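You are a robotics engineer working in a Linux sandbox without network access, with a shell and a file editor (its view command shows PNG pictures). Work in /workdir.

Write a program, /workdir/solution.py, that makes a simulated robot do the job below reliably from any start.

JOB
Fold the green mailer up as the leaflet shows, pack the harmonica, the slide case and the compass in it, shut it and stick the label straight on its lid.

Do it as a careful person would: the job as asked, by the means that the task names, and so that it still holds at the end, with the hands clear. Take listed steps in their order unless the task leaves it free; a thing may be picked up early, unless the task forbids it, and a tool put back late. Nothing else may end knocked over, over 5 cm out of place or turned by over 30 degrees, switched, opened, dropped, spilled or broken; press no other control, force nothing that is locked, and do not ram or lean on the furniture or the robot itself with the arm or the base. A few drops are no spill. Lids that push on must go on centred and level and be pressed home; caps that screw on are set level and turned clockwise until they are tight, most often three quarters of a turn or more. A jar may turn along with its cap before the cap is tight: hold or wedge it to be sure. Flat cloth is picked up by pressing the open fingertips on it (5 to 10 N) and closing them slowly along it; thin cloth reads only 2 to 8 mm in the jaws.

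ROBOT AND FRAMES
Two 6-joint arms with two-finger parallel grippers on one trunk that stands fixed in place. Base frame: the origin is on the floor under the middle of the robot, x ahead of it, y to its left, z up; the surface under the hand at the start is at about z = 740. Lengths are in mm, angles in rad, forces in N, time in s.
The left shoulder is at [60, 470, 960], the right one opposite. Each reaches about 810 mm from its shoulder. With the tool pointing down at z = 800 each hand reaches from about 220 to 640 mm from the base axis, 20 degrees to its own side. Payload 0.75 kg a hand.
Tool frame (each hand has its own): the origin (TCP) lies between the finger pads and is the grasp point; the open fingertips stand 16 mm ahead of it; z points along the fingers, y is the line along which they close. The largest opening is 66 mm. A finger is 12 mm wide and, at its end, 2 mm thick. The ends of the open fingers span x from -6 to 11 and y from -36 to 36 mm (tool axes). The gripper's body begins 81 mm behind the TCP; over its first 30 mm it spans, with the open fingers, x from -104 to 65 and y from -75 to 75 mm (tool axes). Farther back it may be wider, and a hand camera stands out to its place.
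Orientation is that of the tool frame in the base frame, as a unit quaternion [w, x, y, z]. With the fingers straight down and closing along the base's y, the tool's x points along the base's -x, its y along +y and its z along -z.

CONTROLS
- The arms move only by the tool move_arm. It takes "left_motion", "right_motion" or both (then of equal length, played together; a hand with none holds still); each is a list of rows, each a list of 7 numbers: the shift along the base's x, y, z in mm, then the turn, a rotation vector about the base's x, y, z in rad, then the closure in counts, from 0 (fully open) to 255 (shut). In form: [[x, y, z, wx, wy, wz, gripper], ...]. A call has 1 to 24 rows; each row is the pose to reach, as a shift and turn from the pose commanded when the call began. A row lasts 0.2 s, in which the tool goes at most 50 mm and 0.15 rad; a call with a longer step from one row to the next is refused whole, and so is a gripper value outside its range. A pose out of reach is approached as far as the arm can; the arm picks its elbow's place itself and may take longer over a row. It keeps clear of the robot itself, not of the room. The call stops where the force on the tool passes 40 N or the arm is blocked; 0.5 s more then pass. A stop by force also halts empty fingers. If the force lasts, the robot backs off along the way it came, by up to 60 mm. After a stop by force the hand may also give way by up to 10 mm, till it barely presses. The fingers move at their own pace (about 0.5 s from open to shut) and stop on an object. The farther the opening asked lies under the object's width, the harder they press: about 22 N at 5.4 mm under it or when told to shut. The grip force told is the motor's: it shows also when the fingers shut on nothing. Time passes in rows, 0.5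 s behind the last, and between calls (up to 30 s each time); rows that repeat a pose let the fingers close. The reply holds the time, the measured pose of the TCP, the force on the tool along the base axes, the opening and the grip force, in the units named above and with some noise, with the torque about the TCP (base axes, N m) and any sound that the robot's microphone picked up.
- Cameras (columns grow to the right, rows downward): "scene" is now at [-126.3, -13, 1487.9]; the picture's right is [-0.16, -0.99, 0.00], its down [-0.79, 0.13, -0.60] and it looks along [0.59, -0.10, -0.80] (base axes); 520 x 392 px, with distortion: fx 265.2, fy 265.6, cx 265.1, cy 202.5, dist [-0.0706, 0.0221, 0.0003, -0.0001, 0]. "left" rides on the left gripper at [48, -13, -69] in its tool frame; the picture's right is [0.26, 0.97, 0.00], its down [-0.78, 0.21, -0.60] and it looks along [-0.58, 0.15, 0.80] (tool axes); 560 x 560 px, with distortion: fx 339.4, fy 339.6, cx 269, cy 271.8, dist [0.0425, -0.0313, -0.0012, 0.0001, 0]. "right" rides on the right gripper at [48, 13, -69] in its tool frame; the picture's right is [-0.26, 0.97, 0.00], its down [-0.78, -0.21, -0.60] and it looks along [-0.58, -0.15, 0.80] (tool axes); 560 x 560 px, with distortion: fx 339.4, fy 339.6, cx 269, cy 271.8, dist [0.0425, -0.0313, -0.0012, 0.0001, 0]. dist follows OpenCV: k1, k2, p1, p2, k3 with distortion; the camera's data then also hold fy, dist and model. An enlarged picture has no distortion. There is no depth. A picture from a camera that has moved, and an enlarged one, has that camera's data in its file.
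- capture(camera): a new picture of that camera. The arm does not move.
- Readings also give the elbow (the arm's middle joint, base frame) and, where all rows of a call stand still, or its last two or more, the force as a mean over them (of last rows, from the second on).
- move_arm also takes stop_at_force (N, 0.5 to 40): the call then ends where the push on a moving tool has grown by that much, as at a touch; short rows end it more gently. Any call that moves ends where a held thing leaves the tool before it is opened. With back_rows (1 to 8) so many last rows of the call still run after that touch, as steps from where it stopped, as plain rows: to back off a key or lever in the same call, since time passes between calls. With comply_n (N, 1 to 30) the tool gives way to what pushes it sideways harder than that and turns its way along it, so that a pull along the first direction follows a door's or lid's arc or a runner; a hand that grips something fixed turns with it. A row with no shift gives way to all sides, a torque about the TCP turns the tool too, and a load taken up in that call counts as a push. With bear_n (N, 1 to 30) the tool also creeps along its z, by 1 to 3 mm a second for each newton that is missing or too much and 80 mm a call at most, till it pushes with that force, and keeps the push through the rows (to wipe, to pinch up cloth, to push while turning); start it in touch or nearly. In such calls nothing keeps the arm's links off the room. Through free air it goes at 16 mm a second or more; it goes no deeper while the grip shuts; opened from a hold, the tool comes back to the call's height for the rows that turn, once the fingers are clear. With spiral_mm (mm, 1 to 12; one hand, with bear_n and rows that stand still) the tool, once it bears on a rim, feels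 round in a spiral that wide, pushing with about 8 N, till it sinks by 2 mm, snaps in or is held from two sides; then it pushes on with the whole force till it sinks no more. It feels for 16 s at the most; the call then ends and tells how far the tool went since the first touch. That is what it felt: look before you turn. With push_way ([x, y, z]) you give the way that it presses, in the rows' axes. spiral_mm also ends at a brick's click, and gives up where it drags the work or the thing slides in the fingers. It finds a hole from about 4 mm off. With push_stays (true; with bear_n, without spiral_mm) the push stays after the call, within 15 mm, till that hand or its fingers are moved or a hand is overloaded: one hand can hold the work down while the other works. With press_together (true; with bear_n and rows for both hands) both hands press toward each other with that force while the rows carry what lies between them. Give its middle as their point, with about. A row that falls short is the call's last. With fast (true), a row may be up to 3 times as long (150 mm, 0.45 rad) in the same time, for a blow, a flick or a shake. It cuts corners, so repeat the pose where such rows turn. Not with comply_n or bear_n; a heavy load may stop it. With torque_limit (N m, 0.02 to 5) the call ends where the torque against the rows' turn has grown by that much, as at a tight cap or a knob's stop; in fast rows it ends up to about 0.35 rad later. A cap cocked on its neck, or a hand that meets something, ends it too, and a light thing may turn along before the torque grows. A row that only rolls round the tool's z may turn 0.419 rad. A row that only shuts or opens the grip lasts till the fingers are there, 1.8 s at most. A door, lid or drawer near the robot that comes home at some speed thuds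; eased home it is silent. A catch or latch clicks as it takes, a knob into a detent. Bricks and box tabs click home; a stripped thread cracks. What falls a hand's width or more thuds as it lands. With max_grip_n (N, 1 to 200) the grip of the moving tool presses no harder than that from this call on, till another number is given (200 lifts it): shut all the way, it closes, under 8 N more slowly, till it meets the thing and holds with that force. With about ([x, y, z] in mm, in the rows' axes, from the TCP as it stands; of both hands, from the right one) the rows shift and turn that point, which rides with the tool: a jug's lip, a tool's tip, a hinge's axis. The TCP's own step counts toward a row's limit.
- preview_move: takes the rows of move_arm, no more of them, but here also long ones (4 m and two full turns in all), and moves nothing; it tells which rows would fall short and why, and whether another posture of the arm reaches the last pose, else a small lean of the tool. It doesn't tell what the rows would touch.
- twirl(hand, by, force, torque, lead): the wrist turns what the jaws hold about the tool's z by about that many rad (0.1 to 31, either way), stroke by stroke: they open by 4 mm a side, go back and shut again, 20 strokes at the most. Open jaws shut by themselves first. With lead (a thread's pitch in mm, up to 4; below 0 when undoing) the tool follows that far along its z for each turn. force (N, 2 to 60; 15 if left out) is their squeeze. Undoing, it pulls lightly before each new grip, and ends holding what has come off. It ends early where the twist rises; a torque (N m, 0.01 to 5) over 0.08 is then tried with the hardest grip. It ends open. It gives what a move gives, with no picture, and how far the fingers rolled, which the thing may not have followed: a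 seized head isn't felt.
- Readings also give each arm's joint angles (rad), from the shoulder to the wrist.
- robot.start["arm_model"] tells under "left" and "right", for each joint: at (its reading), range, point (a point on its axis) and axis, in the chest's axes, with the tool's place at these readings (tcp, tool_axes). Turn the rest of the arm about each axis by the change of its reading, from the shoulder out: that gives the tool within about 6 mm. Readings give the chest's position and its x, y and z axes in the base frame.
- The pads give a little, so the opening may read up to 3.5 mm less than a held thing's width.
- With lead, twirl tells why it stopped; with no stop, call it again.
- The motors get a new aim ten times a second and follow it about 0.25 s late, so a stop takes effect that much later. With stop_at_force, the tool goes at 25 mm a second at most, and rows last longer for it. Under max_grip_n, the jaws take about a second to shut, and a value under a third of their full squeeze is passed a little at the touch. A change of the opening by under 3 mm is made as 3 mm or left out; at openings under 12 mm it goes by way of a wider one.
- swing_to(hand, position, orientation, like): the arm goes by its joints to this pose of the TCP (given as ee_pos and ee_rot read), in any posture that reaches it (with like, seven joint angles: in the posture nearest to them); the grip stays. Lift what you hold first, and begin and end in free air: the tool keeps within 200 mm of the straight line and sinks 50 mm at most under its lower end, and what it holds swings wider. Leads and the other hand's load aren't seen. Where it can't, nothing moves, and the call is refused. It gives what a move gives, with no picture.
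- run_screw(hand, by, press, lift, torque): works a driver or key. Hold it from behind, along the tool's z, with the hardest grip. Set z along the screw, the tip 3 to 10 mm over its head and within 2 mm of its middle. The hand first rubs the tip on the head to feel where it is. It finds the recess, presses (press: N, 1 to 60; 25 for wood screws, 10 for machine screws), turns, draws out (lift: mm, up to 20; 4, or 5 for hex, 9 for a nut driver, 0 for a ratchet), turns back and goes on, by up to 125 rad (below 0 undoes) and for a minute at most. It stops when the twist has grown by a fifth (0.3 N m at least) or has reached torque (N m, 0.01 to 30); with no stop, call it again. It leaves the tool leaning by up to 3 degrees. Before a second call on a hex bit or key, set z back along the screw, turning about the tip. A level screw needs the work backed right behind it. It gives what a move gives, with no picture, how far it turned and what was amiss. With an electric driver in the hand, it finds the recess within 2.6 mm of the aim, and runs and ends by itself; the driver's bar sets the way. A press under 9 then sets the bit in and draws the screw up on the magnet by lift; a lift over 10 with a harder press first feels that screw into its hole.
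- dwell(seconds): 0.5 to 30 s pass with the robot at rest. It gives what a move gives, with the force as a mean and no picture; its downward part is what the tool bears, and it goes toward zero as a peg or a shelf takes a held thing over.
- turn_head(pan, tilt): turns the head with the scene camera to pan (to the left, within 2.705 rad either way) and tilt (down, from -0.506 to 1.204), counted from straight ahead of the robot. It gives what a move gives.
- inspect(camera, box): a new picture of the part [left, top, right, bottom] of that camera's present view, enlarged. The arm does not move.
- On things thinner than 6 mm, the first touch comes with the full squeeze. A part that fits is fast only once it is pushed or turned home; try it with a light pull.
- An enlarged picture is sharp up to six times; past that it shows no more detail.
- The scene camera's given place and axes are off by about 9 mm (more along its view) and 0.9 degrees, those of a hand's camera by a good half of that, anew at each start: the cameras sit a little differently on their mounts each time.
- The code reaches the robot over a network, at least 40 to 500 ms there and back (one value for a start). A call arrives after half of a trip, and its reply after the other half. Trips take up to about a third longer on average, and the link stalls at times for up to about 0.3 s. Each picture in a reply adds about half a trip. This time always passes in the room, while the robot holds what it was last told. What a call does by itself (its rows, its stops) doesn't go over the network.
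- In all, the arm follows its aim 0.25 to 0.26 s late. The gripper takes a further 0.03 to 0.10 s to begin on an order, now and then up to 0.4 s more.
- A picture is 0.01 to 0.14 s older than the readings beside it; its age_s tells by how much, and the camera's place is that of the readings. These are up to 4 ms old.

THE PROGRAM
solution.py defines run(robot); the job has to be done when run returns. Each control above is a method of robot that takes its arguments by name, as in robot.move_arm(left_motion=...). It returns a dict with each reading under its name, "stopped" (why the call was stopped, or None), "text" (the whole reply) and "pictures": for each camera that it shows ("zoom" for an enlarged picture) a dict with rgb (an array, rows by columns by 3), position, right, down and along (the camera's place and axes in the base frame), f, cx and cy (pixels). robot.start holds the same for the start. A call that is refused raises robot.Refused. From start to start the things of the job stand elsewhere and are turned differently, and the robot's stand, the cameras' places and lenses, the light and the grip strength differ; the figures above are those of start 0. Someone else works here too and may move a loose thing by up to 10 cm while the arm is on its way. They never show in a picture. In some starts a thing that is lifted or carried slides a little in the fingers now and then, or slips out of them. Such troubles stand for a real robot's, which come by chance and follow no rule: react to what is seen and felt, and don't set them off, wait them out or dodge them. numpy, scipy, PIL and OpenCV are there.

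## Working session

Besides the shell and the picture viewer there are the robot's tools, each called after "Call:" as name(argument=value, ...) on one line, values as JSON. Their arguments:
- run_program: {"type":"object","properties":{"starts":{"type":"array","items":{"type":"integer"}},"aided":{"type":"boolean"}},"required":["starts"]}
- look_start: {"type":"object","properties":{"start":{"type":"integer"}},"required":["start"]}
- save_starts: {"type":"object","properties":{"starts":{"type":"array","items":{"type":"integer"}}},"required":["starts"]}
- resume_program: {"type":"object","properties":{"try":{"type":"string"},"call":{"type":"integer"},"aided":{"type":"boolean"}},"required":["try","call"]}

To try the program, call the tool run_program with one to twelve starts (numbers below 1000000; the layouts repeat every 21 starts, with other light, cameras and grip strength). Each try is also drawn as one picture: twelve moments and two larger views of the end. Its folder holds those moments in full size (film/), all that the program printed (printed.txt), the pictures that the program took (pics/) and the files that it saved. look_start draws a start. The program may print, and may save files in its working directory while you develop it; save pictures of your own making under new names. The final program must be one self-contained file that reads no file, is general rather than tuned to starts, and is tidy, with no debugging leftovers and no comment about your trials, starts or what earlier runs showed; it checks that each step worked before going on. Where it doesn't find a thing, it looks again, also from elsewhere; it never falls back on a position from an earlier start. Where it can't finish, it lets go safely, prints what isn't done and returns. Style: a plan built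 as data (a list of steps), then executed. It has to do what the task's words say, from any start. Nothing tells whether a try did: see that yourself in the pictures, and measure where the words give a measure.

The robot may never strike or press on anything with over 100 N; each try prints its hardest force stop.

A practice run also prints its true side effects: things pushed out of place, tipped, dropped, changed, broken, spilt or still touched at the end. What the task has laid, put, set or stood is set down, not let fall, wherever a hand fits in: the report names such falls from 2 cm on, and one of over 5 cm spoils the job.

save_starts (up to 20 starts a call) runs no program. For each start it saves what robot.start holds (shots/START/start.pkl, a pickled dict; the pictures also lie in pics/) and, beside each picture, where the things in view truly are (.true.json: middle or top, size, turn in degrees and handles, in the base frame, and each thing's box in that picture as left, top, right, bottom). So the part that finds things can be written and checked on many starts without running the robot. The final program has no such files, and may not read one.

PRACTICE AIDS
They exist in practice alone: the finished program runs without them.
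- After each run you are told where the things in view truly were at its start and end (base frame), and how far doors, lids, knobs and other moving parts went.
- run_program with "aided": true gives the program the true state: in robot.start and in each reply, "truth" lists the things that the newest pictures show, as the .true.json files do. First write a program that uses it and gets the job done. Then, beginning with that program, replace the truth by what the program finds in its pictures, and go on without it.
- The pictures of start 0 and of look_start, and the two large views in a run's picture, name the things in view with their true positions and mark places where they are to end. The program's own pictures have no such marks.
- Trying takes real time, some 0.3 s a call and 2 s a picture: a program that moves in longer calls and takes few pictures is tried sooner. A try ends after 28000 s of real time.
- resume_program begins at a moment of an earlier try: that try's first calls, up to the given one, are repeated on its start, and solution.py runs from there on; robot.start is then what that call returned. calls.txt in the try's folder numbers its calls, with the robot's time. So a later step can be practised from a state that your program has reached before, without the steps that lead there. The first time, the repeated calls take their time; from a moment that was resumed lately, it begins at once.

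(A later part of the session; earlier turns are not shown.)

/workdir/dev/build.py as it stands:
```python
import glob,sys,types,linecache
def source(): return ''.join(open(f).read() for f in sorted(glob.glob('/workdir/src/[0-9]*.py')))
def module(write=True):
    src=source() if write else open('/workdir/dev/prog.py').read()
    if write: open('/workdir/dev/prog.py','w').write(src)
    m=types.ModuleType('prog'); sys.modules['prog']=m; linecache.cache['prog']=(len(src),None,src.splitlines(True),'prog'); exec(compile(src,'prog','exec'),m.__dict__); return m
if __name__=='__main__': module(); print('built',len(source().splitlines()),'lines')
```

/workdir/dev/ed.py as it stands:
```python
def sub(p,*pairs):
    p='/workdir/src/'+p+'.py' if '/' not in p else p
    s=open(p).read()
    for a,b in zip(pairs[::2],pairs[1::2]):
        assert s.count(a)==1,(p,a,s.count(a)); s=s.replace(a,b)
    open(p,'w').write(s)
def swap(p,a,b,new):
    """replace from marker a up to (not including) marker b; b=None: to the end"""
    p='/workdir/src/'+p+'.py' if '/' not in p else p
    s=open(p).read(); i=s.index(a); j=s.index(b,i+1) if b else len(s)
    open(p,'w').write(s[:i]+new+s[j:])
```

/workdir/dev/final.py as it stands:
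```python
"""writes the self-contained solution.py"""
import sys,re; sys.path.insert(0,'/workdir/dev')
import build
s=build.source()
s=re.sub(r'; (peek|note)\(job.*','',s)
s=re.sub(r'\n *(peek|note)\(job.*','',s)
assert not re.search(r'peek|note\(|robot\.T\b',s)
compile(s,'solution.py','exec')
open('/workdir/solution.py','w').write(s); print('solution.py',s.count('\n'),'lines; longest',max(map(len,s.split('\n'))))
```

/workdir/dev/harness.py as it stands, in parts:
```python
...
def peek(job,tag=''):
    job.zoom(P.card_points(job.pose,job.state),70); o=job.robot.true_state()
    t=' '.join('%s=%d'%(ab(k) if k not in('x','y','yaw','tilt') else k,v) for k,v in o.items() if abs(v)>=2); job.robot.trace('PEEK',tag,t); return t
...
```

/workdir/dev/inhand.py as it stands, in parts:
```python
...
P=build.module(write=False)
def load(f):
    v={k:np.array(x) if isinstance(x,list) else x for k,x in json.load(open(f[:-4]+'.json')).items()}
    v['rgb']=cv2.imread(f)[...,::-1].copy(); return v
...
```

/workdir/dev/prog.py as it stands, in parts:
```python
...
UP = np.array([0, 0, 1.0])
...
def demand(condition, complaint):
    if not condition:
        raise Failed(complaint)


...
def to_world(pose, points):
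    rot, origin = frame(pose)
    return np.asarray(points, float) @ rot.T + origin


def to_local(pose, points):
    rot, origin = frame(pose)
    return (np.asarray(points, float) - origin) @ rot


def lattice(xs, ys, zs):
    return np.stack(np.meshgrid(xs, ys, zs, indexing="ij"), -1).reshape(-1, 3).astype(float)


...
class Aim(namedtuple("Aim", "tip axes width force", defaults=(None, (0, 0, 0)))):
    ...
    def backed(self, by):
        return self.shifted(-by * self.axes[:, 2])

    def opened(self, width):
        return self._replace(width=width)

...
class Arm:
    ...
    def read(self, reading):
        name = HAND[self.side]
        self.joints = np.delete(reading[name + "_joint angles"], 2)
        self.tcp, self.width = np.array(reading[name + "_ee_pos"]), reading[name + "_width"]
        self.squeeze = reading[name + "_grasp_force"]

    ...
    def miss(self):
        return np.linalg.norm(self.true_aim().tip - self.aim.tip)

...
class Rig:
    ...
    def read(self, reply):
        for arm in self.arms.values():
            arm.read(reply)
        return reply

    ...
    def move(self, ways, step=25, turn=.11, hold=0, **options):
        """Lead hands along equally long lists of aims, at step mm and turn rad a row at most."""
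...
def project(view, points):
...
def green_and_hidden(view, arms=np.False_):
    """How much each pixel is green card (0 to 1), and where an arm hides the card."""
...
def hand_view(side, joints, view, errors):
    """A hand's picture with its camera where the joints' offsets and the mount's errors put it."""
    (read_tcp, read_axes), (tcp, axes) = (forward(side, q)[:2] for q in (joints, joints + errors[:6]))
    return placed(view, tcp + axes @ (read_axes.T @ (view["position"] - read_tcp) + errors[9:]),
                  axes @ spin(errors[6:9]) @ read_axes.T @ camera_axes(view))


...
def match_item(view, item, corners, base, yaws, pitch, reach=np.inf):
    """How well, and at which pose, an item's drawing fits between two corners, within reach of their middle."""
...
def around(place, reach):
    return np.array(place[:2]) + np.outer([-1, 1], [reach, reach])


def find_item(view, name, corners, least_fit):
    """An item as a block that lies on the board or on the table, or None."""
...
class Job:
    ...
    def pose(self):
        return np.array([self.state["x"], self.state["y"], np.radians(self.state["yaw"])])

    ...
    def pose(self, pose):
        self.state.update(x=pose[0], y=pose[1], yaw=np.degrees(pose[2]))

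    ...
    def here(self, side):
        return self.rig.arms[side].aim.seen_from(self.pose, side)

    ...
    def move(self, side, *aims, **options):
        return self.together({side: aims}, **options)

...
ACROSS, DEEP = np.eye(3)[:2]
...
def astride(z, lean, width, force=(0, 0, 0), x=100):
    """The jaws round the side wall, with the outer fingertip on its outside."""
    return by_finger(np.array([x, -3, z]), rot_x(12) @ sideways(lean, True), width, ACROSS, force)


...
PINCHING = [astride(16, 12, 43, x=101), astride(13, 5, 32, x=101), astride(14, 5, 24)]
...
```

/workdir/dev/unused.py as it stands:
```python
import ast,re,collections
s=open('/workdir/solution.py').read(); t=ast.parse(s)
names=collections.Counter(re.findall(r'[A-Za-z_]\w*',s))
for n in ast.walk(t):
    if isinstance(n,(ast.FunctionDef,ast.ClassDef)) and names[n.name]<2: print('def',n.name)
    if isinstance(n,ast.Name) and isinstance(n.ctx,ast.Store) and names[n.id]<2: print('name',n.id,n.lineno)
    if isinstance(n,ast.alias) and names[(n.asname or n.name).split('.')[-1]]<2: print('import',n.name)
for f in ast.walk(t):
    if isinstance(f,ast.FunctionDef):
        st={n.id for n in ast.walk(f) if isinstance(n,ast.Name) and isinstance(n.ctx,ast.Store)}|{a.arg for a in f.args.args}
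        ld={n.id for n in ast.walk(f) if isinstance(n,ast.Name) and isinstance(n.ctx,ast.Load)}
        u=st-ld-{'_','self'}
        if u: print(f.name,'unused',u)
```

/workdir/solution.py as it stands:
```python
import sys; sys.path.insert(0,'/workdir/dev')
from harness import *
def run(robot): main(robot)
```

View /workdir/pics/a.png

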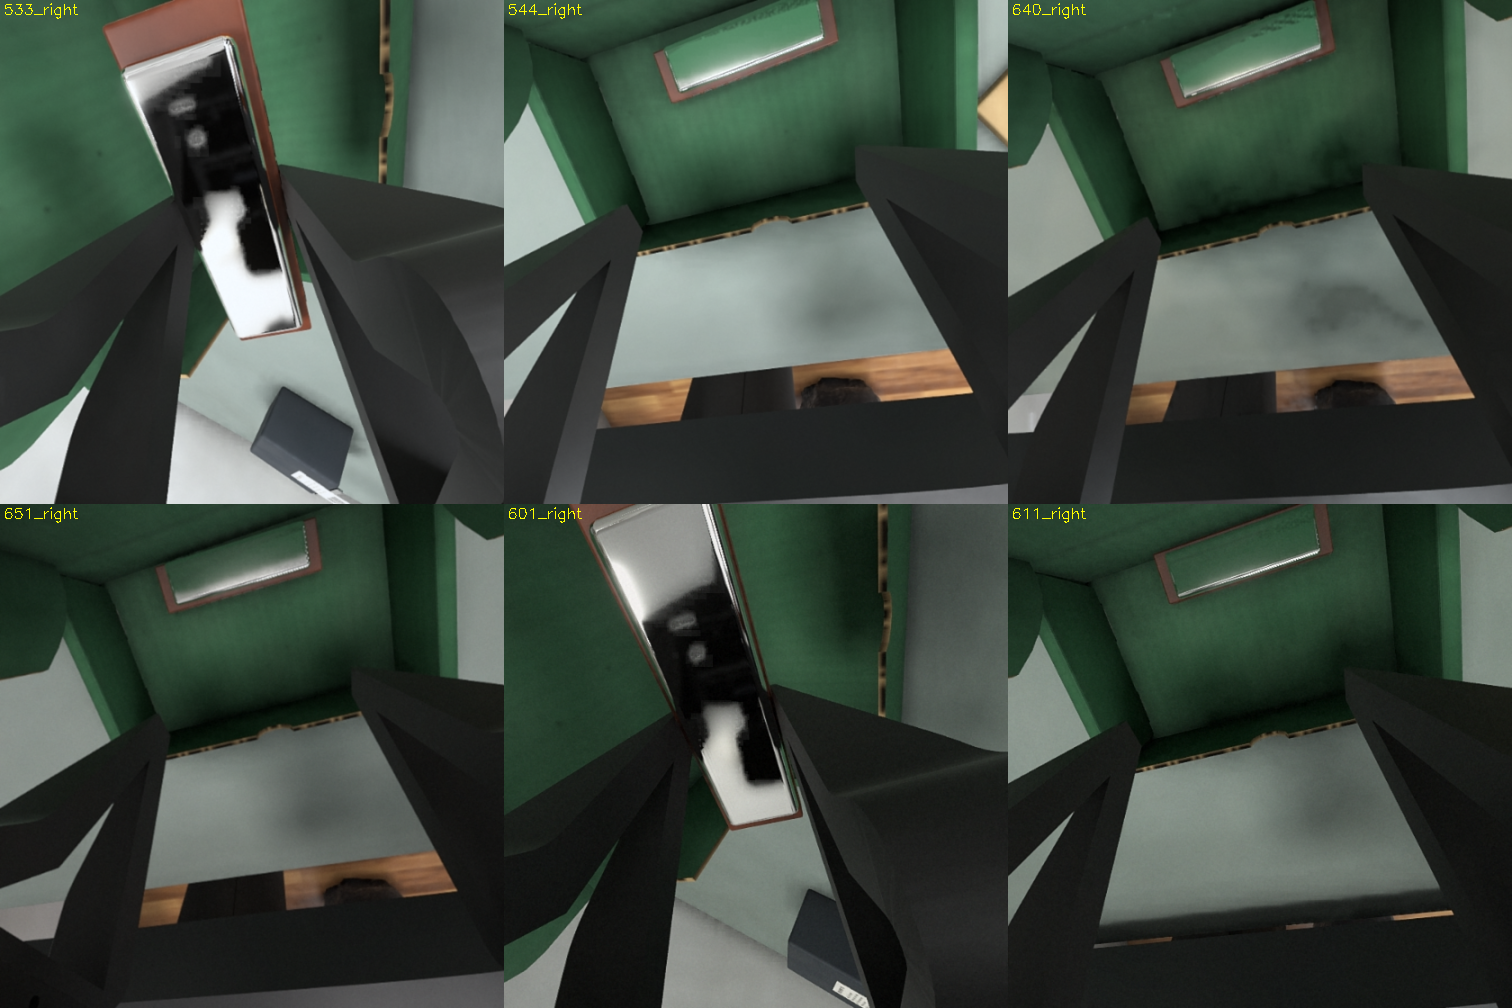

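```bash
cd /workdir; cat dev/inhand.py | head -30; cat > dev/greens.py <<'EOF'
"""green share at each item's place in the looks into the mailer"""
import sys,glob,pickle; sys.path.insert(0,'/workdir/dev')
from harness import *
from PIL import Image
for d in sorted(sum([glob.glob('runs/%s_*'%r) for r in sys.argv[1:]],[])):
    try: L=pickle.load(open(d+'/log.pkl','rb'))
    except Exception: continue
    F=sorted(glob.glob(d+'/pics/*.png'),key=lambda f:(int(f.split('/')[-1].split('_')[0]),f))
    E=[e['n'] for e in L for k in e['pictures']]; m=dict(zip(E[::-1],F[::-1]))
    for e in [e for e in L if e['name']=='capture' and 'lies_in_mailer' in e['where']][:1]:
        v=dict(e['pictures']['right'],rgb=np.array(Image.open(m[e['n']]).convert('RGB')))
        view=P.hand_view(1,e['joints'][1],v,e['errors'][1]); s=e['state']; pose=np.array([s['x'],s['y'],np.radians(s['yaw'])])
        G=P.green_and_hidden(view)[0]; o=[]
        for name in P.ITEMS:
            size=P.ITEMS[name].size
            for k in (.4,.55):
                top=P.lattice(*[np.linspace(-k*s,k*s,21) for s in size[:2]],[size[2]])+[*P.PLACES[name].tip[:2],P.CARD]
                o.append(P.map_coordinates(G,P.project(view,P.to_world(pose,top)).T[::-1],order=1).mean())
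        fit=P.match_item(view,P.ITEMS['harmonica'],P.around(pose,100),0,range(0,180,6),1.5)[0]
        b=P.find_item(view,'harmonica',P.around(pose,100),0)
        print(d[5:].ljust(14),np.round(o,2).tolist(),'%.2f'%fit,P.to_local(pose,[*b.pose[:2],0])[:2])
EOF
python3 dev/greens.py 103 105 110
```

```text
"""offset_in_hand on saved pictures of unaided runs (nominal camera mount)"""
import sys,glob,json,os; sys.path.insert(0,'/workdir/dev')
import build,numpy as np,cv2
P=build.module(write=False)
def load(f):
    v={k:np.array(x) if isinstance(x,list) else x for k,x in json.load(open(f[:-4]+'.json')).items()}
    v['rgb']=cv2.imread(f)[...,::-1].copy(); return v
MOUNT=np.array([[-.26,.97,0],[-.78,-.21,-.6],[-.58,-.15,.8]]).T
def hand_of(v):
    u,_,w=np.linalg.svd(MOUNT); axes=P.camera_axes(v)@(u@w).T
    return P.Aim(v['position']-axes@(np.array([48,13,-69])-P.TIP),axes)
def off(v,name):
    hand=hand_of(v); rot=P.PLACES[name].picked@hand.axes.T
    view=P.placed(v,rot@(v['position']-hand.tip)+(P.TABLE+P.GRASP_HEIGHT)*P.UP,rot@P.camera_axes(v))
    return view,P.match_item(view,P.ITEMS[name],P.around((0,0),80),0,[0],1)
if __name__=='__main__':
    v=load('/workdir/runs/104_start42/pics/668_right.png'); view,m=off(v,'compass'); print(m)
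    top=P.TopView(view,P.around((0,0),80),16,1); c=np.clip(P.ITEMS['compass'].colour(top),0,1)
    cv2.imwrite('/workdir/pics/a.png',np.hstack([cv2.resize(np.dstack([np.uint8(x)]*3),(560,560))[::-1] for x in (top.light,c*255)]+[v['rgb'][...,::-1]]))
103_start19    [0.5899999737739563, 0.550000011920929, 1.0, 1.0, 1.0, 1.0] 0.82 [-2.3 35.6]
103_start22    [0.5799999833106995, 0.6899999976158142, 1.0, 1.0, 1.0, 0.9900000095367432] 0.73 [ 2.8 41.4]
103_start23    [0.47999998927116394, 0.5699999928474426, 1.0, 1.0, 1.0, 0.9900000095367432] 0.80 [ 2.6 36.4]
103_start25    [0.5600000023841858, 0.6600000262260437, 1.0, 1.0, 1.0, 0.9700000286102295] 0.79 [ 3.9 39.9]
103_start28    [1.0, 1.0, 1.0, 1.0, 1.0, 1.0] 0.00 [ 144.1 -115.2]
103_start36    [0.6700000166893005, 0.7099999785423279, 1.0, 1.0, 1.0, 0.9700000286102295] 0.79 [ 1. 39.]
103_start39    [0.5600000023841858, 0.6499999761581421, 1.0, 1.0, 1.0, 0.9900000095367432] 0.76 [ 9.7 38.5]
105_start26    [0.5899999737739563, 0.550000011920929, 1.0, 1.0, 1.0, 0.9800000190734863] 0.76 [ 3.4 31.9]
105_start42    [0.46000000834465027, 0.5199999809265137, 1.0, 1.0, 1.0, 1.0] 0.84 [ 1.3 34.5]
105_start44    [0.3799999952316284, 0.5699999928474426, 1.0, 1.0, 1.0, 0.9900000095367432] 0.79 [ 2.3 38.4]
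105_start46    [0.6000000238418579, 0.6600000262260437, 1.0, 1.0, 1.0, 0.9700000286102295] 0.77 [ 2.2 37.4]
105_start48    [0.5699999928474426, 0.6200000047683716, 1.0, 1.0, 1.0, 0.9900000095367432] 0.84 [ 2.5 36. ]
105_start52    [0.30000001192092896, 0.5, 1.0, 1.0, 1.0, 0.9900000095367432] 0.82 [ 2.1 38. ]
105_start54    [0.5099999904632568, 0.5299999713897705, 1.0, 1.0, 1.0, 1.0] 0.82 [ 4.2 33.4]
105_start56    [0.41999998688697815, 0.47999998927116394, 1.0, 1.0, 1.0, 0.9800000190734863] 0.75 [ 3.3 31.9]
110_start100   [0.5600000023841858, 0.5400000214576721, 1.0, 1.0, 1.0, 0.9800000190734863] 0.78 [ 2.8 33.5]
110_start101   [0.5699999928474426, 0.6299999952316284, 1.0, 1.0, 1.0, 1.0] 0.71 [-7.9 41.5]
110_start102   [0.6100000143051147, 0.6200000047683716, 1.0, 1.0, 1.0, 0.9900000095367432] 0.80 [ 4.2 36.3]
110_start103   [0.5600000023841858, 0.5199999809265137, 1.0, 1.0, 1.0, 0.9900000095367432] 0.79 [-3.4 33.7]
110_start104   [0.5799999833106995, 0.6499999761581421, 1.0, 1.0, 1.0, 1.0] 0.79 [10.5 37.9]
110_start105   [0.4099999964237213, 0.5, 1.0, 1.0, 1.0, 1.0] 0.85 [-1.4 36. ]
110_start106   [0.5400000214576721, 0.6600000262260437, 1.0, 1.0, 1.0, 0.9900000095367432] 0.77 [ 4.4 41.3]
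110_start107   [0.7200000286102295, 0.6100000143051147, 1.0, 1.0, 1.0, 0.9800000190734863] 0.77 [ 5.4 33.8]
110_start108   [0.6600000262260437, 0.6200000047683716, 1.0, 1.0, 1.0, 1.0] 0.81 [ 4.7 35.2]
110_start50    [0.6100000143051147, 0.699999988079071, 1.0, 1.0, 1.0, 0.9900000095367432] 0.77 [ 6.5 37.8]
```

```bash
cd /workdir; grep -H "Trouble" runs/{098,100,101,102,103,104,105,110}_*/printed.txt | sed 's#runs/##; s#/printed.txt:Trouble while trying to##' | cut -c1-130 | grep -E "^(102|103|104|105|110)|moved|slip"; sed -n '/^def pinch_side/,/^def lock_side/p' src/70_sides.py
```

```text
098_start5 pack the harmonica: the harmonica was moved
100_start3 shut the lid: the mailer was moved
100_start3 shut the lid: the mailer was moved
101_start13 pack the compass: the compass was moved
102_start1 fold the tuck flap: the flap springs back too far
102_start1 fold the tuck flap: the flap is not between the fingers
102_start1 fold the tuck flap: the flap is not between the fingers
102_start15 lock the right side wall: the side wall's tabs did not take
102_start15 lock the right side wall: the front and back walls do not stand upright
102_start15 lock the right side wall: the front and back walls do not stand upright
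102_start17 square the blank: stopped in row 8 (right hand): the force on the tool passed its limit at 40 N (the readings are from
102_start17 shut the lid: the lid does not stay shut
102_start18 square the blank: the mailer does not slide to a free place
102_start18 lock the right side wall: the inner wall does not go down
102_start3 shut the lid: the lid does not stay shut
102_start7 lock the right side wall: the inner wall does not go down
102_start7 lock the right side wall: the inner wall does not go down
102_start7 lock the right side wall: the inner wall does not go down
102_start7/printed.txt:Trouble while letting go: the mailer is not to be made out
103_start26 lock the right side wall: the front and back walls do not stand upright
103_start26 lock the right side wall: the front and back walls do not stand upright
103_start26 lock the right side wall: the front and back walls do not stand upright
103_start28 pack the harmonica: the harmonica slipped out
104_start42 fold the tuck flap: a place is out of reach
104_start42 fold the tuck flap: the flap is not between the fingers
104_start42 fold the tuck flap: the flap is not between the fingers
104_start43 lay the label on the lid: the mailer was moved
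104_start47 lock the right side wall: the side wall's tabs did not take
105_start26 pack the compass: the compass was moved
105_start50 find the things and calibrate: the harmonica is not to be found
105_start50 find the things and calibrate: the harmonica is not to be found
105_start50 find the things and calibrate: the harmonica is not to be found
105_start54 pack the harmonica: the harmonica was moved
105_start58 lock the right side wall: the walls do not come together
105_start58 lock the right side wall: the side wall's tabs did not take
105_start58 lock the right side wall: stopped in row 8 (right hand): the force on the tool passed its limit at 40 N (the readings 
110_start106 raise the front wall: stopped in row 12 (right hand): the force on the tool passed its limit at 40 N (the readings ar
def pinch_side(job, side):
    """Pinch the inner wall to the outer one and rock the hand till both tabs click home; count the clicks."""
    arm = job.rig.arms[side]
    said = job.move(side, *PINCHING[:2], step=4, turn=.05); peek(job, '32')
    demand(arm.miss() < 13, "the inner wall does not go down")
    said += job.move(side, PINCHING[2], step=2)
    for down in (10, 15, 19):
        for z, lean, out in ((16, 5, 0), (18, 8, 3), (20, 11, 6)):
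            if arm.width > 11:
                said += job.move(side, astride(z, lean, 12, out * ACROSS).opened(0), step=2, hold=5, max_grip_n=200); peek(job, 'shut')
        for lean in (5, -2, -8, -14):
            if said.count("click") < 2:
                said += job.move(side, astride(16, lean, 10, -down * UP).opened(0), hold=1, turn=.03); peek(job, str(lean))
        said += job.move(side, astride(16, 0, 10).opened(0), turn=.05)
        if "click" in said:
            break
        said += job.move(side, astride(16, 5, 16), hold=1)
    said += job.move(side, astride(16, 0, 10).opened(34), hold=2)
    job.move(side, job.here(side).backed(85), step=15)
    return said.count("click")


def lock_side(job, side):
```

```bash
cd /workdir; python3 - <<'EOF'
import sys; sys.path.insert(0,'dev')
from ed import sub,swap
swap('70_sides','def pinch_side','def lock_side','''def squeeze_side(job, side):
    """Shut the jaws on both walls. The tabs ride up on the floor, so the hand helps a weak grip by rising."""
    said = job.move(side, PINCHING[2], step=2)
    for z, lean, out in ((16, 5, 0), (18, 8, 3), (20, 11, 6)):
        if job.rig.arms[side].width > 11:
            said += job.move(side, astride(z, lean, 12, out * ACROSS).opened(0), step=2, hold=5, max_grip_n=200); peek(job, 'shut')
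    return said


def pinch_side(job, side):
    """Pinch the inner wall to the outer one and rock the hand till both tabs click home; count the clicks."""
    said = job.move(side, *PINCHING[:2], step=4, turn=.05); peek(job, '32')
    demand(job.rig.arms[side].miss() < 13, "the inner wall does not go down")
    for down in (10, 15, 19):
        said += squeeze_side(job, side)
        for lean in (5, -2, -8, -14):
            if said.count("click") < 2:
                said += job.move(side, astride(16, lean, 10, -down * UP).opened(0), hold=1, turn=.03); peek(job, str(lean))
        said += job.move(side, astride(16, 0, 10).opened(0), turn=.05)
        if said.count("click") >= 2:
            break
    said += job.move(side, astride(16, 0, 10).opened(34), hold=2)
    job.move(side, job.here(side).backed(85), step=15)
    return said.count("click")


''')
sub('75_packing','green.mean() < .8:','green.mean() < .85:')
EOF
python3 dev/build.py && python3 dev/final.py && python3 dev/unused.py; wc -l solution.py; grep -n -E "peek|note\(|truth|open\(|pickle|import" solution.py; python3 -c "import ast;ast.parse(open('solution.py').read())"; cat src/35_calibration.py
```

```text
built 2082 lines
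solution.py 2076 lines; longest 120
def __call__
2076 solution.py
8:import re
9:from collections import namedtuple
10:from itertools import product
12:import cv2
13:import numpy as np
14:from scipy.ndimage import map_coordinates
15:from scipy.optimize import least_squares
16:from scipy.sparse.csgraph import dijkstra
17:from scipy.spatial import cKDTree
18:from scipy.spatial.transform import Rotation
# ---------------------------------------------------------------- calibration on the flat blank

HALF_OUTLINE = (
    [(0, -104.5), (6, -106), (10, -110.5), (11, -115.3), (96, -115.3), (96, -113.8), (122.5, -111.8), (148, -97.8),
     (148, -63.5), (145, -60.5), (130, -60.5)],
    [(150, -58), (158, -58), (158, -54), (220.5, -51), (220.5, 51), (158, 54), (158, 58), (150, 58)],
    [(145, 60.5), (148, 63.5), (148, 97.8), (122.5, 111.8), (104, 113.2)],
    [(105, 123.5), (115, 133.5), (126, 147.5), (137, 164), (137, 201.5), (89, 218), (88.5, 225.5), (83, 226),
     (83, 254), (81, 263.5), (76, 271), (68.5, 276), (59, 278), (0, 278)])
Match = namedtuple("Match", "points pixels normals change")


def outline_samples():
    """Points along the flat blank's upper edge, and the outward normals there."""
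    samples = []
    for run in HALF_OUTLINE:
        for a, b in zip(np.array(run), np.array(run[1:])):
            along, length = unit(b - a), np.linalg.norm(b - a)
            count = int((length - 3) / 4)
            for d in 1.5 + (np.arange(count) + .5) * (length - 3) / max(1, count):
                samples += [[(s * x, y) for x, y in (a + d * along, along[::-1] * [1, -1])] for s in HAND]
    samples = np.array(samples)
    return at_height(samples[:, 0], CARD), at_height(samples[:, 1], 0)


def match_outline(view, pose, spread):
    """Find the blank's outline in a view, while correcting its camera by about spread (rad, mm)."""
    points, outward = outline_samples()
    world, beyond, further = (to_world(pose, points + d) for d in (0, outward / 2, np.cross(UP, outward) / 2))
    rgb = blur(view["rgb"], .7)
    green, light = rgb[..., 1] - (rgb[..., 0] + rgb[..., 2]) / 2, rgb.mean(-1)
    card = blur(green, .7) > .24 * (blur(light, .7) + 8)
    if card.sum() < 500:
        return None
    dark = cv2.dilate(blobs((light < .75 * np.median(light[card])) & ~card, 11), np.ones((11, 11)))
    change, each = np.zeros(6), np.arange(len(points))
    for reach in (60, 40, 25, 12, 6, 3, 3):
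        camera = nudged(view, change)
        pixels = project(camera, world)
        normals = (project(camera, further) - pixels)[:, ::-1] * [1, -1]
        normals *= (np.sign(((project(camera, beyond) - pixels) * normals).sum(1))
                    / np.linalg.norm(normals, axis=1))[:, None]
        steps = np.arange(-reach - 2, reach + 2.1, .5)
        probes = (pixels[:, None] + steps[:, None] * normals[:, None]).transpose(2, 0, 1)[::-1]
        levels = map_coordinates(green, probes, order=1, mode="nearest")
        drops = (levels[:, :-4] - levels[:, 4:]) * (map_coordinates(dark, probes, order=0, cval=1)[:, 2:-2] == 0)
        best = np.clip(np.argmax(drops * (1 - .3 * abs(steps[2:-2]) / reach), 1), 1, drops.shape[1] - 2)
        a, b, c = (drops[each, best + d] for d in (-1, 0, 1))
        found = steps[2:-2][best] + np.clip((a - c) / np.minimum(a - 2 * b + c, -1e-6), -2, 2) / 4
        good = (b > .2 * np.median(green[card])) & ((world - camera["position"]) @ camera["along"] > 20)
        good &= (pixels > 3).all(1) & (pixels < np.array(green.shape[::-1]) - 4).all(1)
        if good.sum() < 12:
            return None
        pixels = pixels + found[:, None] * normals

        def misses(c):
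            return ((project(nudged(view, c), world[good]) - pixels[good]) * normals[good]).sum(1)

        def residuals(c):
            r = misses(c) / max(.5, reach / 8)
            return np.r_[np.sign(r) * np.sqrt(np.log1p(r * r)), c / np.repeat(spread, 3)]

        change = least_squares(residuals, change, x_scale=np.repeat([.01, 2], 3)).x
    if np.median(abs(misses(change))) > .6:
        return None
    kept = each[good][abs(misses(change)) < 1.5]
    return Match(points[kept], pixels[kept], normals[kept], change)


def hand_view(side, joints, view, errors):
    """A hand's picture with its camera where the joints' offsets and the mount's errors put it."""
    (read_tcp, read_axes), (tcp, axes) = (forward(side, q)[:2] for q in (joints, joints + errors[:6]))
    return placed(view, tcp + axes @ (read_axes.T @ (view["position"] - read_tcp) + errors[9:]),
                  axes @ spin(errors[6:9]) @ read_axes.T @ camera_axes(view))


def solve_errors(rig, sightings, pose, first_pose):
    """Set both arms' errors to what fits all (side, joints, view, match) best; return the blank's pose."""
    spread = np.r_[np.radians([.5, .5, .7, 2.5, 2.5, 2.5]), [.008] * 3, [3] * 3]

    def residuals(x):
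        errors = {LEFT: x[3:15], RIGHT: x[15:]}
        parts = [(x[:3] - first_pose) / [20, 20, .03], x[3:15] / spread, x[15:] / spread]
        for side, joints, view, match in sightings:
            pixels = project(hand_view(side, joints, view, errors[side]), to_world(x[:3], match.points))
            parts.append(((pixels - match.pixels) * match.normals).sum(1) * np.sqrt(20 / len(pixels)))
        return np.concatenate(parts)

    x = least_squares(residuals, np.r_[pose, rig.arms[LEFT].errors, rig.arms[RIGHT].errors],
                      x_scale=np.r_[1, 1, .003, ([.003] * 9 + [1] * 3) * 2], max_nfev=8).x
    rig.arms[LEFT].errors, rig.arms[RIGHT].errors = x[3:15], x[15:]
    return x[:3]
```

```bash
cd /workdir; cp solution.py dev/solution_111.py
```

```text
(no output)
```

Call:
run_program(starts=[109,110,111,112,113,114,115,116,117,118,119,120])

```text
start 109: the program ran to its end; ended at 1317 s after 629 calls; force stops 0; side effects: none; picture: runs/111_start109/film.png
truly, at the start (base frame, mm): green mailer middle [333.0, 53.0, 741.0], turned -67.0 degrees; harmonica middle [443.0, -455.0, 757.0], turned 157.0 degrees; green mailer inside top [337.0, 54.0, 743.0], turned -67.0 degrees; slide case middle [535.0, -311.0, 756.0], turned 158.0 degrees; compass middle [462.0, -370.0, 756.0], turned 134.0 degrees; label middle [338.0, 380.0, 815.0], turned -100.0 degrees; green mailer right inner wall middle [407.0, -124.0, 741.0], turned to 0.0 degrees (shut 90.0, open 0.0); green mailer right wall top middle [395.0, -95.0, 741.0], turned to 0.0 degrees (shut 90.0, open 0.0); green mailer right front ear middle [302.0, -90.0, 741.0], turned to -0.0 degrees (shut 90.0, open 0.0); green mailer front wall middle [255.0, 20.0, 741.0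], turned to 0.0 degrees (shut 90.0, open 0.0); green mailer right outer wall middle [382.0, -65.0, 741.0], turned to -0.0 degrees (shut 90.0, open 0.0); green mailer left front ear middle [210.0, 131.0, 741.0], turned to -0.0 degrees (shut 90.0, open 0.0); green mailer left outer wall middle [284.0, 170.0, 741.0], turned to -0.0 degrees (shut 90.0, open 0.0); green mailer back wall middle [412.0, 86.0, 741.0], turned to -0.0 degrees (shut 90.0, open 0.0); keepsake board middle [480.0, -379.0, 744.0], turned 154.0 degrees; green mailer left wall top middle [272.0, 200.0, 741.0], turned to 0.0 degrees (shut 90.0, open 0.0)
truly, at the end (base frame, mm): green mailer middle [387.0, 6.0, 741.0], turned -85.0 degrees; green mailer inside top [391.0, 7.0, 743.0], turned -85.0 degrees; label middle [390.0, -9.0, 799.0], turned -86.0 degrees; label feeder middle [382.0, 373.0, 777.0], turned -100.0 degrees; keepsake board middle [480.0, -379.0, 744.0], turned 154.0 degrees; green mailer left wall top middle [379.0, 101.0, 800.0], turned to 80.5 degrees (shut 90.0, open 0.0); green mailer left front ear middle [347.0, 99.0, 769.0], turned to 89.5 degrees (shut 90.0, open 0.0); green mailer left outer wall middle [379.0, 105.0, 771.0], turned to 89.6 degrees (shut 90.0, open 0.0); green mailer left inner wall middle [379.0, 97.0, 772.0], turned to 98.7 degrees (shut 90.0, open 0.0); green mailer right wall top middle [395.0, -89.0, 799.0], turned to 93.8 degrees (shut 90.0, open 0.0); green mailer left lid wing middle [380.0, 91.0, 776.0], turned to 95.5 degrees (shut 90.0, open 0.0); green mailer left back ear middle [410.0, 104.0, 769.0], turned to 89.5 degrees (shut 90.0, open 0.0); green mailer right outer wall middle [395.0, -92.0, 771.0], turned to 89.5 degrees (shut 90.0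, open 0.0); green mailer right inner wall middle [394.0, -85.0, 771.0], turned to 85.5 degrees (shut 90.0, open 0.0); green mailer right lid wing middle [394.0, -80.0, 776.0], turned to 91.9 degrees (shut 90.0, open 0.0); green mailer right back ear middle [426.0, -86.0, 769.0], turned to 89.5 degrees (shut 90.0, open 0.0)
truly, parts that move: green mailer right inner wall turns from 90 (shut) to 0 (open) degrees: 0 at the start, 0 to 106.9 on the way, 85.5 at the end; green mailer right wall top turns from 90 (shut) to 0 (open) degrees: 0 at the start, 0 to 98.1 on the way, 93.8 at the end; green mailer right front ear turns from 90 (shut) to 0 (open) degrees: -0 at the start, -12.2 to 145.2 on the way, 89.5 at the end; green mailer front wall turns from 90 (shut) to 0 (open) degrees: 0 at the start, 0 to 140.6 on the way, 89.4 at the end; green mailer right outer wall turns from 90 (shut) to 0 (open) degrees: -0 at the start, -0 to 92.2 on the way, 89.5 at the end; green mailer left front ear turns from 90 (shut) to 0 (open) degrees: -0 at the start, -12.2 to 150.6 on the way, 89.5 at the end; green mailer left outer wall turns from 90 (shut) to 0 (open) degrees: -0 at the start, -0 to 90.5 on the way, 89.6 at the end; green mailer back wall turns from 90 (shut) to 0 (open) degrees: -0 at the start, -0 to 137.9 on the way, 90.9 at the end
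The mailer is folded, packed, shut and labelled.

start 110: the program ran to its end; ended at 1281 s after 687 calls; force stops 0; side effects: none; picture: runs/111_start110/film.png
truly, at the start (base frame, mm): green mailer middle [340.0, -68.0, 741.0], turned -117.0 degrees; harmonica middle [285.0, -373.0, 757.0], turned 53.0 degrees; green mailer inside top [344.0, -70.0, 743.0], turned -117.0 degrees; slide case middle [402.0, -498.0, 756.0], turned 54.0 degrees; compass middle [363.0, -412.0, 756.0], turned 30.0 degrees; label middle [343.0, 278.0, 815.0], turned -92.0 degrees; green mailer front wall middle [265.0, -29.0, 741.0], turned to 0.0 degrees (shut 90.0, open 0.0); green mailer left front ear middle [321.0, 77.0, 741.0], turned to -0.0 degrees (shut 90.0, open 0.0); green mailer left outer wall middle [399.0, 45.0, 741.0], turned to -0.0 degrees (shut 90.0, open 0.0); green mailer right front ear middle [210.0, -135.0, 741.0], turned to -0.0 degrees (shut 90.0, open 0.0); green mailer left wall top middle [414.0, 74.0, 741.0], turned to 0.0 degrees (shut 90.0, open 0.0); green mailer back wall middle [416.0, -108.0, 741.0], turned to -0.0 degrees (shut 90.0, open 0.0); green mailer right outer wall middle [281.0, -181.0, 741.0], turned to -0.0 degrees (shut 90.0, open 0.0); green mailer left inner wall middle [429.0, 102.0, 741.0], turned to 0.0 degrees (shut 90.0, open 0.0); keepsake board middle [350.0, -428.0, 744.0], turned 50.0 degrees; green mailer left back ear middle [470.0, -1.0, 741.0], turned to 0.0 degrees (shut 90.0, open 0.0)
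truly, at the end (base frame, mm): green mailer middle [402.0, 14.0, 741.0], turned -87.0 degrees; harmonica middle [437.0, 11.0, 752.0], turned 92.0 degrees; green mailer inside top [406.0, 14.0, 743.0], turned -87.0 degrees; slide case middle [388.0, 46.0, 751.0], turned -177.0 degrees; label middle [408.0, -1.0, 799.0], turned -87.0 degrees; keepsake board middle [350.0, -428.0, 744.0], turned 50.0 degrees; label feeder middle [388.0, 277.0, 777.0], turned -92.0 degrees; green mailer left wall top middle [397.0, 109.0, 800.0], turned to 80.6 degrees (shut 90.0, open 0.0); green mailer left front ear middle [365.0, 107.0, 769.0], turned to 89.5 degrees (shut 90.0, open 0.0); green mailer left outer wall middle [396.0, 112.0, 771.0], turned to 89.6 degrees (shut 90.0, open 0.0); green mailer left inner wall middle [397.0, 105.0, 772.0], turned to 98.6 degrees (shut 90.0, open 0.0); green mailer right wall top middle [408.0, -81.0, 799.0], turned to 93.5 degrees (shut 90.0, open 0.0); green mailer left lid wing middle [398.0, 98.0, 776.0], turned to 96.6 degrees (shut 90.0, open 0.0); green mailer left back ear middle [428.0, 111.0, 769.0], turned to 89.5 degrees (shut 90.0, open 0.0); green mailer right front ear middle [376.0, -83.0, 769.0], turned to 89.5 degrees (shut 90.0, open 0.0); green mailer right outer wall middle [408.0, -84.0, 771.0], turned to 89.5 degrees (shut 90.0, open 0.0)
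truly, parts that move: green mailer front wall turns from 90 (shut) to 0 (open) degrees: 0 at the start, 0 to 142.2 on the way, 89.4 at the end; green mailer left front ear turns from 90 (shut) to 0 (open) degrees: -0 at the start, -16 to 152.6 on the way, 89.5 at the end; green mailer left outer wall turns from 90 (shut) to 0 (open) degrees: -0 at the start, -0 to 90.6 on the way, 89.6 at the end; green mailer right front ear turns from 90 (shut) to 0 (open) degrees: -0 at the start, -16 to 147.1 on the way, 89.5 at the end; green mailer left wall top turns from 90 (shut) to 0 (open) degrees: 0 at the start, 0 to 98.5 on the way, 80.6 at the end; green mailer back wall turns from 90 (shut) to 0 (open) degrees: -0 at the start, -0 to 138.4 on the way, 91 at the end; green mailer right outer wall turns from 90 (shut) to 0 (open) degrees: -0 at the start, -0 to 91.2 on the way, 89.5 at the end; green mailer left inner wall turns from 90 (shut) to 0 (open) degrees: 0 at the start, -0.1 to 105.7 on the way, 98.6 at the end
The mailer is folded, packed, shut and labelled.

start 111: the program ran to its end; ended at 1313 s after 650 calls; force stops 0; side effects: none; picture: runs/111_start111/film.png
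truly, at the start (base frame, mm): green mailer middle [281.0, 69.0, 741.0], turned -80.0 degrees; harmonica middle [503.0, -326.0, 757.0], turned -57.0 degrees; green mailer inside top [285.0, 70.0, 743.0], turned -80.0 degrees; slide case middle [346.0, -395.0, 756.0], turned -56.0 degrees; compass middle [439.0, -386.0, 756.0], turned -80.0 degrees; label middle [358.0, 344.0, 815.0], turned -56.0 degrees; green mailer back wall middle [365.0, 85.0, 741.0], turned to -0.0 degrees (shut 90.0, open 0.0); green mailer right back ear middle [385.0, -33.0, 741.0], turned to 0.0 degrees (shut 90.0, open 0.0); green mailer right outer wall middle [304.0, -56.0, 741.0], turned to -0.0 degrees (shut 90.0, open 0.0); green mailer lid middle [448.0, 100.0, 741.0], turned to -0.0 degrees (shut 90.0, open 0.0); green mailer right wall top middle [310.0, -88.0, 741.0], turned to 0.0 degrees (shut 90.0, open 0.0); green mailer right lid wing middle [468.0, -6.0, 741.0], turned to 0.0 degrees (shut 90.0, open 0.0); green mailer front wall middle [197.0, 54.0, 741.0], turned to 0.0 degrees (shut 90.0, open 0.0); green mailer right inner wall middle [315.0, -119.0, 741.0], turned to 0.0 degrees (shut 90.0, open 0.0); green mailer right front ear middle [220.0, -64.0, 741.0], turned to -0.0 degrees (shut 90.0, open 0.0); green mailer left back ear middle [342.0, 202.0, 741.0], turned to 0.0 degrees (shut 90.0, open 0.0)
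truly, at the end (base frame, mm): green mailer middle [399.0, 20.0, 741.0], turned -87.0 degrees; green mailer inside top [403.0, 20.0, 743.0], turned -87.0 degrees; label middle [401.0, 5.0, 799.0], turned -86.0 degrees; label feeder middle [395.0, 370.0, 777.0], turned -56.0 degrees; keepsake board middle [429.0, -369.0, 744.0], turned -60.0 degrees; green mailer left wall top middle [394.0, 115.0, 800.0], turned to 82.0 degrees (shut 90.0, open 0.0); green mailer left front ear middle [362.0, 113.0, 769.0], turned to 89.5 degrees (shut 90.0, open 0.0); green mailer left outer wall middle [393.0, 119.0, 771.0], turned to 89.6 degrees (shut 90.0, open 0.0); green mailer left inner wall middle [394.0, 111.0, 772.0], turned to 97.2 degrees (shut 90.0, open 0.0); green mailer left lid wing middle [395.0, 105.0, 776.0], turned to 96.3 degrees (shut 90.0, open 0.0); green mailer right wall top middle [404.0, -75.0, 799.0], turned to 93.6 degrees (shut 90.0, open 0.0); green mailer left back ear middle [425.0, 117.0, 769.0], turned to 89.5 degrees (shut 90.0, open 0.0); green mailer right front ear middle [372.0, -77.0, 769.0], turned to 89.5 degrees (shut 90.0, open 0.0); green mailer right outer wall middle [404.0, -78.0, 771.0], turned to 89.5 degrees (shut 90.0, open 0.0); green mailer right inner wall middle [404.0, -71.0, 771.0], turned to 85.7 degrees (shut 90.0, open 0.0); green mailer right lid wing middle [404.0, -66.0, 776.0], turned to 93.0 degrees (shut 90.0, open 0.0)
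truly, parts that move: green mailer back wall turns from 90 (shut) to 0 (open) degrees: -0 at the start, -0 to 137.7 on the way, 90.9 at the end; green mailer right back ear turns from 90 (shut) to 0 (open) degrees: 0 at the start, -5.9 to 148.8 on the way, 89.5 at the end; green mailer right outer wall turns from 90 (shut) to 0 (open) degrees: -0 at the start, -0 to 90.4 on the way, 89.5 at the end; green mailer lid turns from 90 (shut) to 0 (open) degrees: -0 at the start, -4 to 91.5 on the way, 91.5 at the end; green mailer right wall top turns from 90 (shut) to 0 (open) degrees: 0 at the start, 0 to 98.9 on the way, 93.6 at the end; green mailer right lid wing turns from 90 (shut) to 0 (open) degrees: 0 at the start, 0 to 155.9 on the way, 93 at the end; green mailer front wall turns from 90 (shut) to 0 (open) degrees: 0 at the start, 0 to 142.1 on the way, 89.4 at the end; green mailer right inner wall turns from 90 (shut) to 0 (open) degrees: 0 at the start, 0 to 109.3 on the way, 85.7 at the end
The mailer is folded, packed, shut and labelled.

start 112: the program ran to its end; ended at 1389 s after 694 calls; force stops 0; side effects: none; picture: runs/111_start112/film.png
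truly, at the start (base frame, mm): green mailer middle [357.0, -20.0, 741.0], turned -119.0 degrees; harmonica middle [600.0, -446.0, 757.0], turned -82.0 degrees; green mailer inside top [360.0, -22.0, 743.0], turned -119.0 degrees; slide case middle [429.0, -440.0, 756.0], turned -81.0 degrees; compass middle [517.0, -473.0, 756.0], turned -105.0 degrees; label middle [359.0, 285.0, 815.0], turned -89.0 degrees; green mailer front wall middle [282.0, 21.0, 741.0], turned to 0.0 degrees (shut 90.0, open 0.0); green mailer back wall middle [432.0, -61.0, 741.0], turned to -0.0 degrees (shut 90.0, open 0.0); green mailer left outer wall middle [418.0, 92.0, 741.0], turned to -0.0 degrees (shut 90.0, open 0.0); green mailer right outer wall middle [295.0, -132.0, 741.0], turned to -0.0 degrees (shut 90.0, open 0.0); green mailer left front ear middle [340.0, 125.0, 741.0], turned to -0.0 degrees (shut 90.0, open 0.0); green mailer right front ear middle [225.0, -85.0, 741.0], turned to -0.0 degrees (shut 90.0, open 0.0); green mailer left back ear middle [488.0, 45.0, 741.0], turned to 0.0 degrees (shut 90.0, open 0.0); green mailer left wall top middle [434.0, 120.0, 741.0], turned to 0.0 degrees (shut 90.0, open 0.0); green mailer right back ear middle [373.0, -166.0, 741.0], turned to 0.0 degrees (shut 90.0, open 0.0); green mailer right wall top middle [280.0, -160.0, 741.0], turned to 0.0 degrees (shut 90.0, open 0.0)
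truly, at the end (base frame, mm): green mailer middle [404.0, 16.0, 741.0], turned -88.0 degrees; green mailer inside top [408.0, 16.0, 743.0], turned -88.0 degrees; slide case middle [390.0, 47.0, 751.0], turned -178.0 degrees; label middle [409.0, 0.0, 799.0], turned -87.0 degrees; label feeder middle [404.0, 286.0, 777.0], turned -89.0 degrees; keepsake board middle [510.0, -454.0, 744.0], turned -85.0 degrees; green mailer left wall top middle [400.0, 111.0, 800.0], turned to 80.9 degrees (shut 90.0, open 0.0); green mailer left front ear middle [368.0, 109.0, 769.0], turned to 89.5 degrees (shut 90.0, open 0.0); green mailer left outer wall middle [400.0, 114.0, 771.0], turned to 89.6 degrees (shut 90.0, open 0.0); green mailer left inner wall middle [400.0, 107.0, 772.0], turned to 98.3 degrees (shut 90.0, open 0.0); green mailer left lid wing middle [401.0, 100.0, 776.0], turned to 96.7 degrees (shut 90.0, open 0.0); green mailer right wall top middle [408.0, -79.0, 799.0], turned to 93.3 degrees (shut 90.0, open 0.0); green mailer left back ear middle [431.0, 112.0, 769.0], turned to 89.5 degrees (shut 90.0, open 0.0); green mailer right front ear middle [376.0, -81.0, 769.0], turned to 89.5 degrees (shut 90.0, open 0.0); green mailer right outer wall middle [408.0, -83.0, 771.0], turned to 89.5 degrees (shut 90.0, open 0.0); green mailer right inner wall middle [408.0, -76.0, 771.0], turned to 86.0 degrees (shut 90.0, open 0.0)
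truly, parts that move: green mailer front wall turns from 90 (shut) to 0 (open) degrees: 0 at the start, 0 to 141.9 on the way, 89.4 at the end; green mailer back wall turns from 90 (shut) to 0 (open) degrees: -0 at the start, -0 to 138.2 on the way, 90.9 at the end; green mailer left outer wall turns from 90 (shut) to 0 (open) degrees: -0 at the start, -0 to 90.5 on the way, 89.6 at the end; green mailer right outer wall turns from 90 (shut) to 0 (open) degrees: -0 at the start, -0 to 91.8 on the way, 89.5 at the end; green mailer left front ear turns from 90 (shut) to 0 (open) degrees: -0 at the start, -14.8 to 152.9 on the way, 89.5 at the end; green mailer right front ear turns from 90 (shut) to 0 (open) degrees: -0 at the start, -14.8 to 146.9 on the way, 89.5 at the end; green mailer left back ear turns from 90 (shut) to 0 (open) degrees: 0 at the start, -1.2 to 155.5 on the way, 89.5 at the end; green mailer left wall top turns from 90 (shut) to 0 (open) degrees: 0 at the start, 0 to 98.3 on the way, 80.9 at the end
The mailer is folded, packed, shut and labelled.

start 113: the program ran to its end; ended at 1281 s after 684 calls; force stops 0; side effects: none; picture: runs/111_start113/film.png
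truly, at the start (base frame, mm): green mailer middle [281.0, -88.0, 741.0], turned -72.0 degrees; harmonica middle [530.0, -332.0, 757.0], turned -2.0 degrees; green mailer inside top [285.0, -86.0, 743.0], turned -72.0 degrees; slide case middle [495.0, -499.0, 756.0], turned -1.0 degrees; compass middle [542.0, -418.0, 756.0], turned -25.0 degrees; label middle [357.0, 317.0, 815.0], turned -99.0 degrees; green mailer left outer wall middle [241.0, 34.0, 741.0], turned to -0.0 degrees (shut 90.0, open 0.0); green mailer back wall middle [362.0, -61.0, 741.0], turned to -0.0 degrees (shut 90.0, open 0.0); green mailer left back ear middle [324.0, 52.0, 741.0], turned to 0.0 degrees (shut 90.0, open 0.0); green mailer left wall top middle [231.0, 64.0, 741.0], turned to 0.0 degrees (shut 90.0, open 0.0); green mailer front wall middle [200.0, -114.0, 741.0], turned to 0.0 degrees (shut 90.0, open 0.0); green mailer left inner wall middle [222.0, 95.0, 741.0], turned to 0.0 degrees (shut 90.0, open 0.0); green mailer left lid wing middle [409.0, 68.0, 741.0], turned to 0.0 degrees (shut 90.0, open 0.0); green mailer lid middle [442.0, -35.0, 741.0], turned to -0.0 degrees (shut 90.0, open 0.0); green mailer right back ear middle [398.0, -176.0, 741.0], turned to 0.0 degrees (shut 90.0, open 0.0); green mailer right outer wall middle [320.0, -209.0, 741.0], turned to -0.0 degrees (shut 90.0, open 0.0)
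truly, at the end (base frame, mm): green mailer middle [412.0, 12.0, 741.0], turned -87.0 degrees; green mailer inside top [416.0, 12.0, 743.0], turned -87.0 degrees; label middle [416.0, -4.0, 799.0], turned -88.0 degrees; label feeder middle [401.0, 310.0, 777.0], turned -99.0 degrees; keepsake board middle [522.0, -416.0, 744.0], turned -5.0 degrees; green mailer left wall top middle [407.0, 107.0, 800.0], turned to 80.1 degrees (shut 90.0, open 0.0); green mailer left front ear middle [375.0, 105.0, 769.0], turned to 89.5 degrees (shut 90.0, open 0.0); green mailer left outer wall middle [407.0, 110.0, 771.0], turned to 89.6 degrees (shut 90.0, open 0.0); green mailer left inner wall middle [407.0, 103.0, 772.0], turned to 99.0 degrees (shut 90.0, open 0.0); green mailer right wall top middle [416.0, -83.0, 799.0], turned to 93.5 degrees (shut 90.0, open 0.0); green mailer left lid wing middle [408.0, 97.0, 776.0], turned to 94.0 degrees (shut 90.0, open 0.0); green mailer left back ear middle [438.0, 108.0, 769.0], turned to 89.5 degrees (shut 90.0, open 0.0); green mailer right front ear middle [385.0, -85.0, 769.0], turned to 89.5 degrees (shut 90.0, open 0.0); green mailer right outer wall middle [417.0, -87.0, 771.0], turned to 89.5 degrees (shut 90.0, open 0.0); green mailer right inner wall middle [416.0, -80.0, 771.0], turned to 85.8 degrees (shut 90.0, open 0.0); green mailer right lid wing middle [416.0, -75.0, 776.0], turned to 91.9 degrees (shut 90.0, open 0.0)
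truly, parts that move: green mailer left outer wall turns from 90 (shut) to 0 (open) degrees: -0 at the start, -0 to 90.5 on the way, 89.6 at the end; green mailer back wall turns from 90 (shut) to 0 (open) degrees: -0 at the start, -0 to 138.2 on the way, 91.1 at the end; green mailer left back ear turns from 90 (shut) to 0 (open) degrees: 0 at the start, -1.2 to 152 on the way, 89.5 at the end; green mailer left wall top turns from 90 (shut) to 0 (open) degrees: 0 at the start, -0.1 to 98.2 on the way, 80.1 at the end; green mailer front wall turns from 90 (shut) to 0 (open) degrees: 0 at the start, 0 to 140.7 on the way, 89.4 at the end; green mailer left inner wall turns from 90 (shut) to 0 (open) degrees: 0 at the start, -0.1 to 109.9 on the way, 99 at the end; green mailer left lid wing turns from 90 (shut) to 0 (open) degrees: 0 at the start, 0 to 157.4 on the way, 94 at the end; green mailer lid turns from 90 (shut) to 0 (open) degrees: -0 at the start, -3.7 to 91.5 on the way, 91.3 at the end
Trouble while trying to pack the compass: the compass was moved
The mailer is folded, packed, shut and labelled.

start 114: the program ran to its end; ended at 1482 s after 689 calls; force stops 0; side effects: none; picture: runs/111_start114/film.png
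truly, at the start (base frame, mm): green mailer middle [320.0, -61.0, 741.0], turned -89.0 degrees; harmonica middle [543.0, -371.0, 757.0], turned -60.0 degrees; green mailer inside top [324.0, -61.0, 743.0], turned -89.0 degrees; slide case middle [383.0, -432.0, 756.0], turned -59.0 degrees; compass middle [477.0, -428.0, 756.0], turned -83.0 degrees; label middle [396.0, 296.0, 815.0], turned -65.0 degrees; green mailer left outer wall middle [318.0, 66.0, 741.0], turned to -0.0 degrees (shut 90.0, open 0.0); green mailer left back ear middle [402.0, 60.0, 741.0], turned to 0.0 degrees (shut 90.0, open 0.0); green mailer back wall middle [406.0, -60.0, 741.0], turned to -0.0 degrees (shut 90.0, open 0.0); green mailer left wall top middle [317.0, 98.0, 741.0], turned to 0.0 degrees (shut 90.0, open 0.0); keepsake board middle [468.0, -410.0, 744.0], turned -63.0 degrees; green mailer left inner wall middle [316.0, 130.0, 741.0], turned to 0.0 degrees (shut 90.0, open 0.0); green mailer left front ear middle [234.0, 57.0, 741.0], turned to -0.0 degrees (shut 90.0, open 0.0); green mailer right inner wall middle [323.0, -253.0, 741.0], turned to 0.0 degrees (shut 90.0, open 0.0); green mailer front wall middle [235.0, -63.0, 741.0], turned to 0.0 degrees (shut 90.0, open 0.0); green mailer left lid wing middle [488.0, 50.0, 741.0], turned to 0.0 degrees (shut 90.0, open 0.0)
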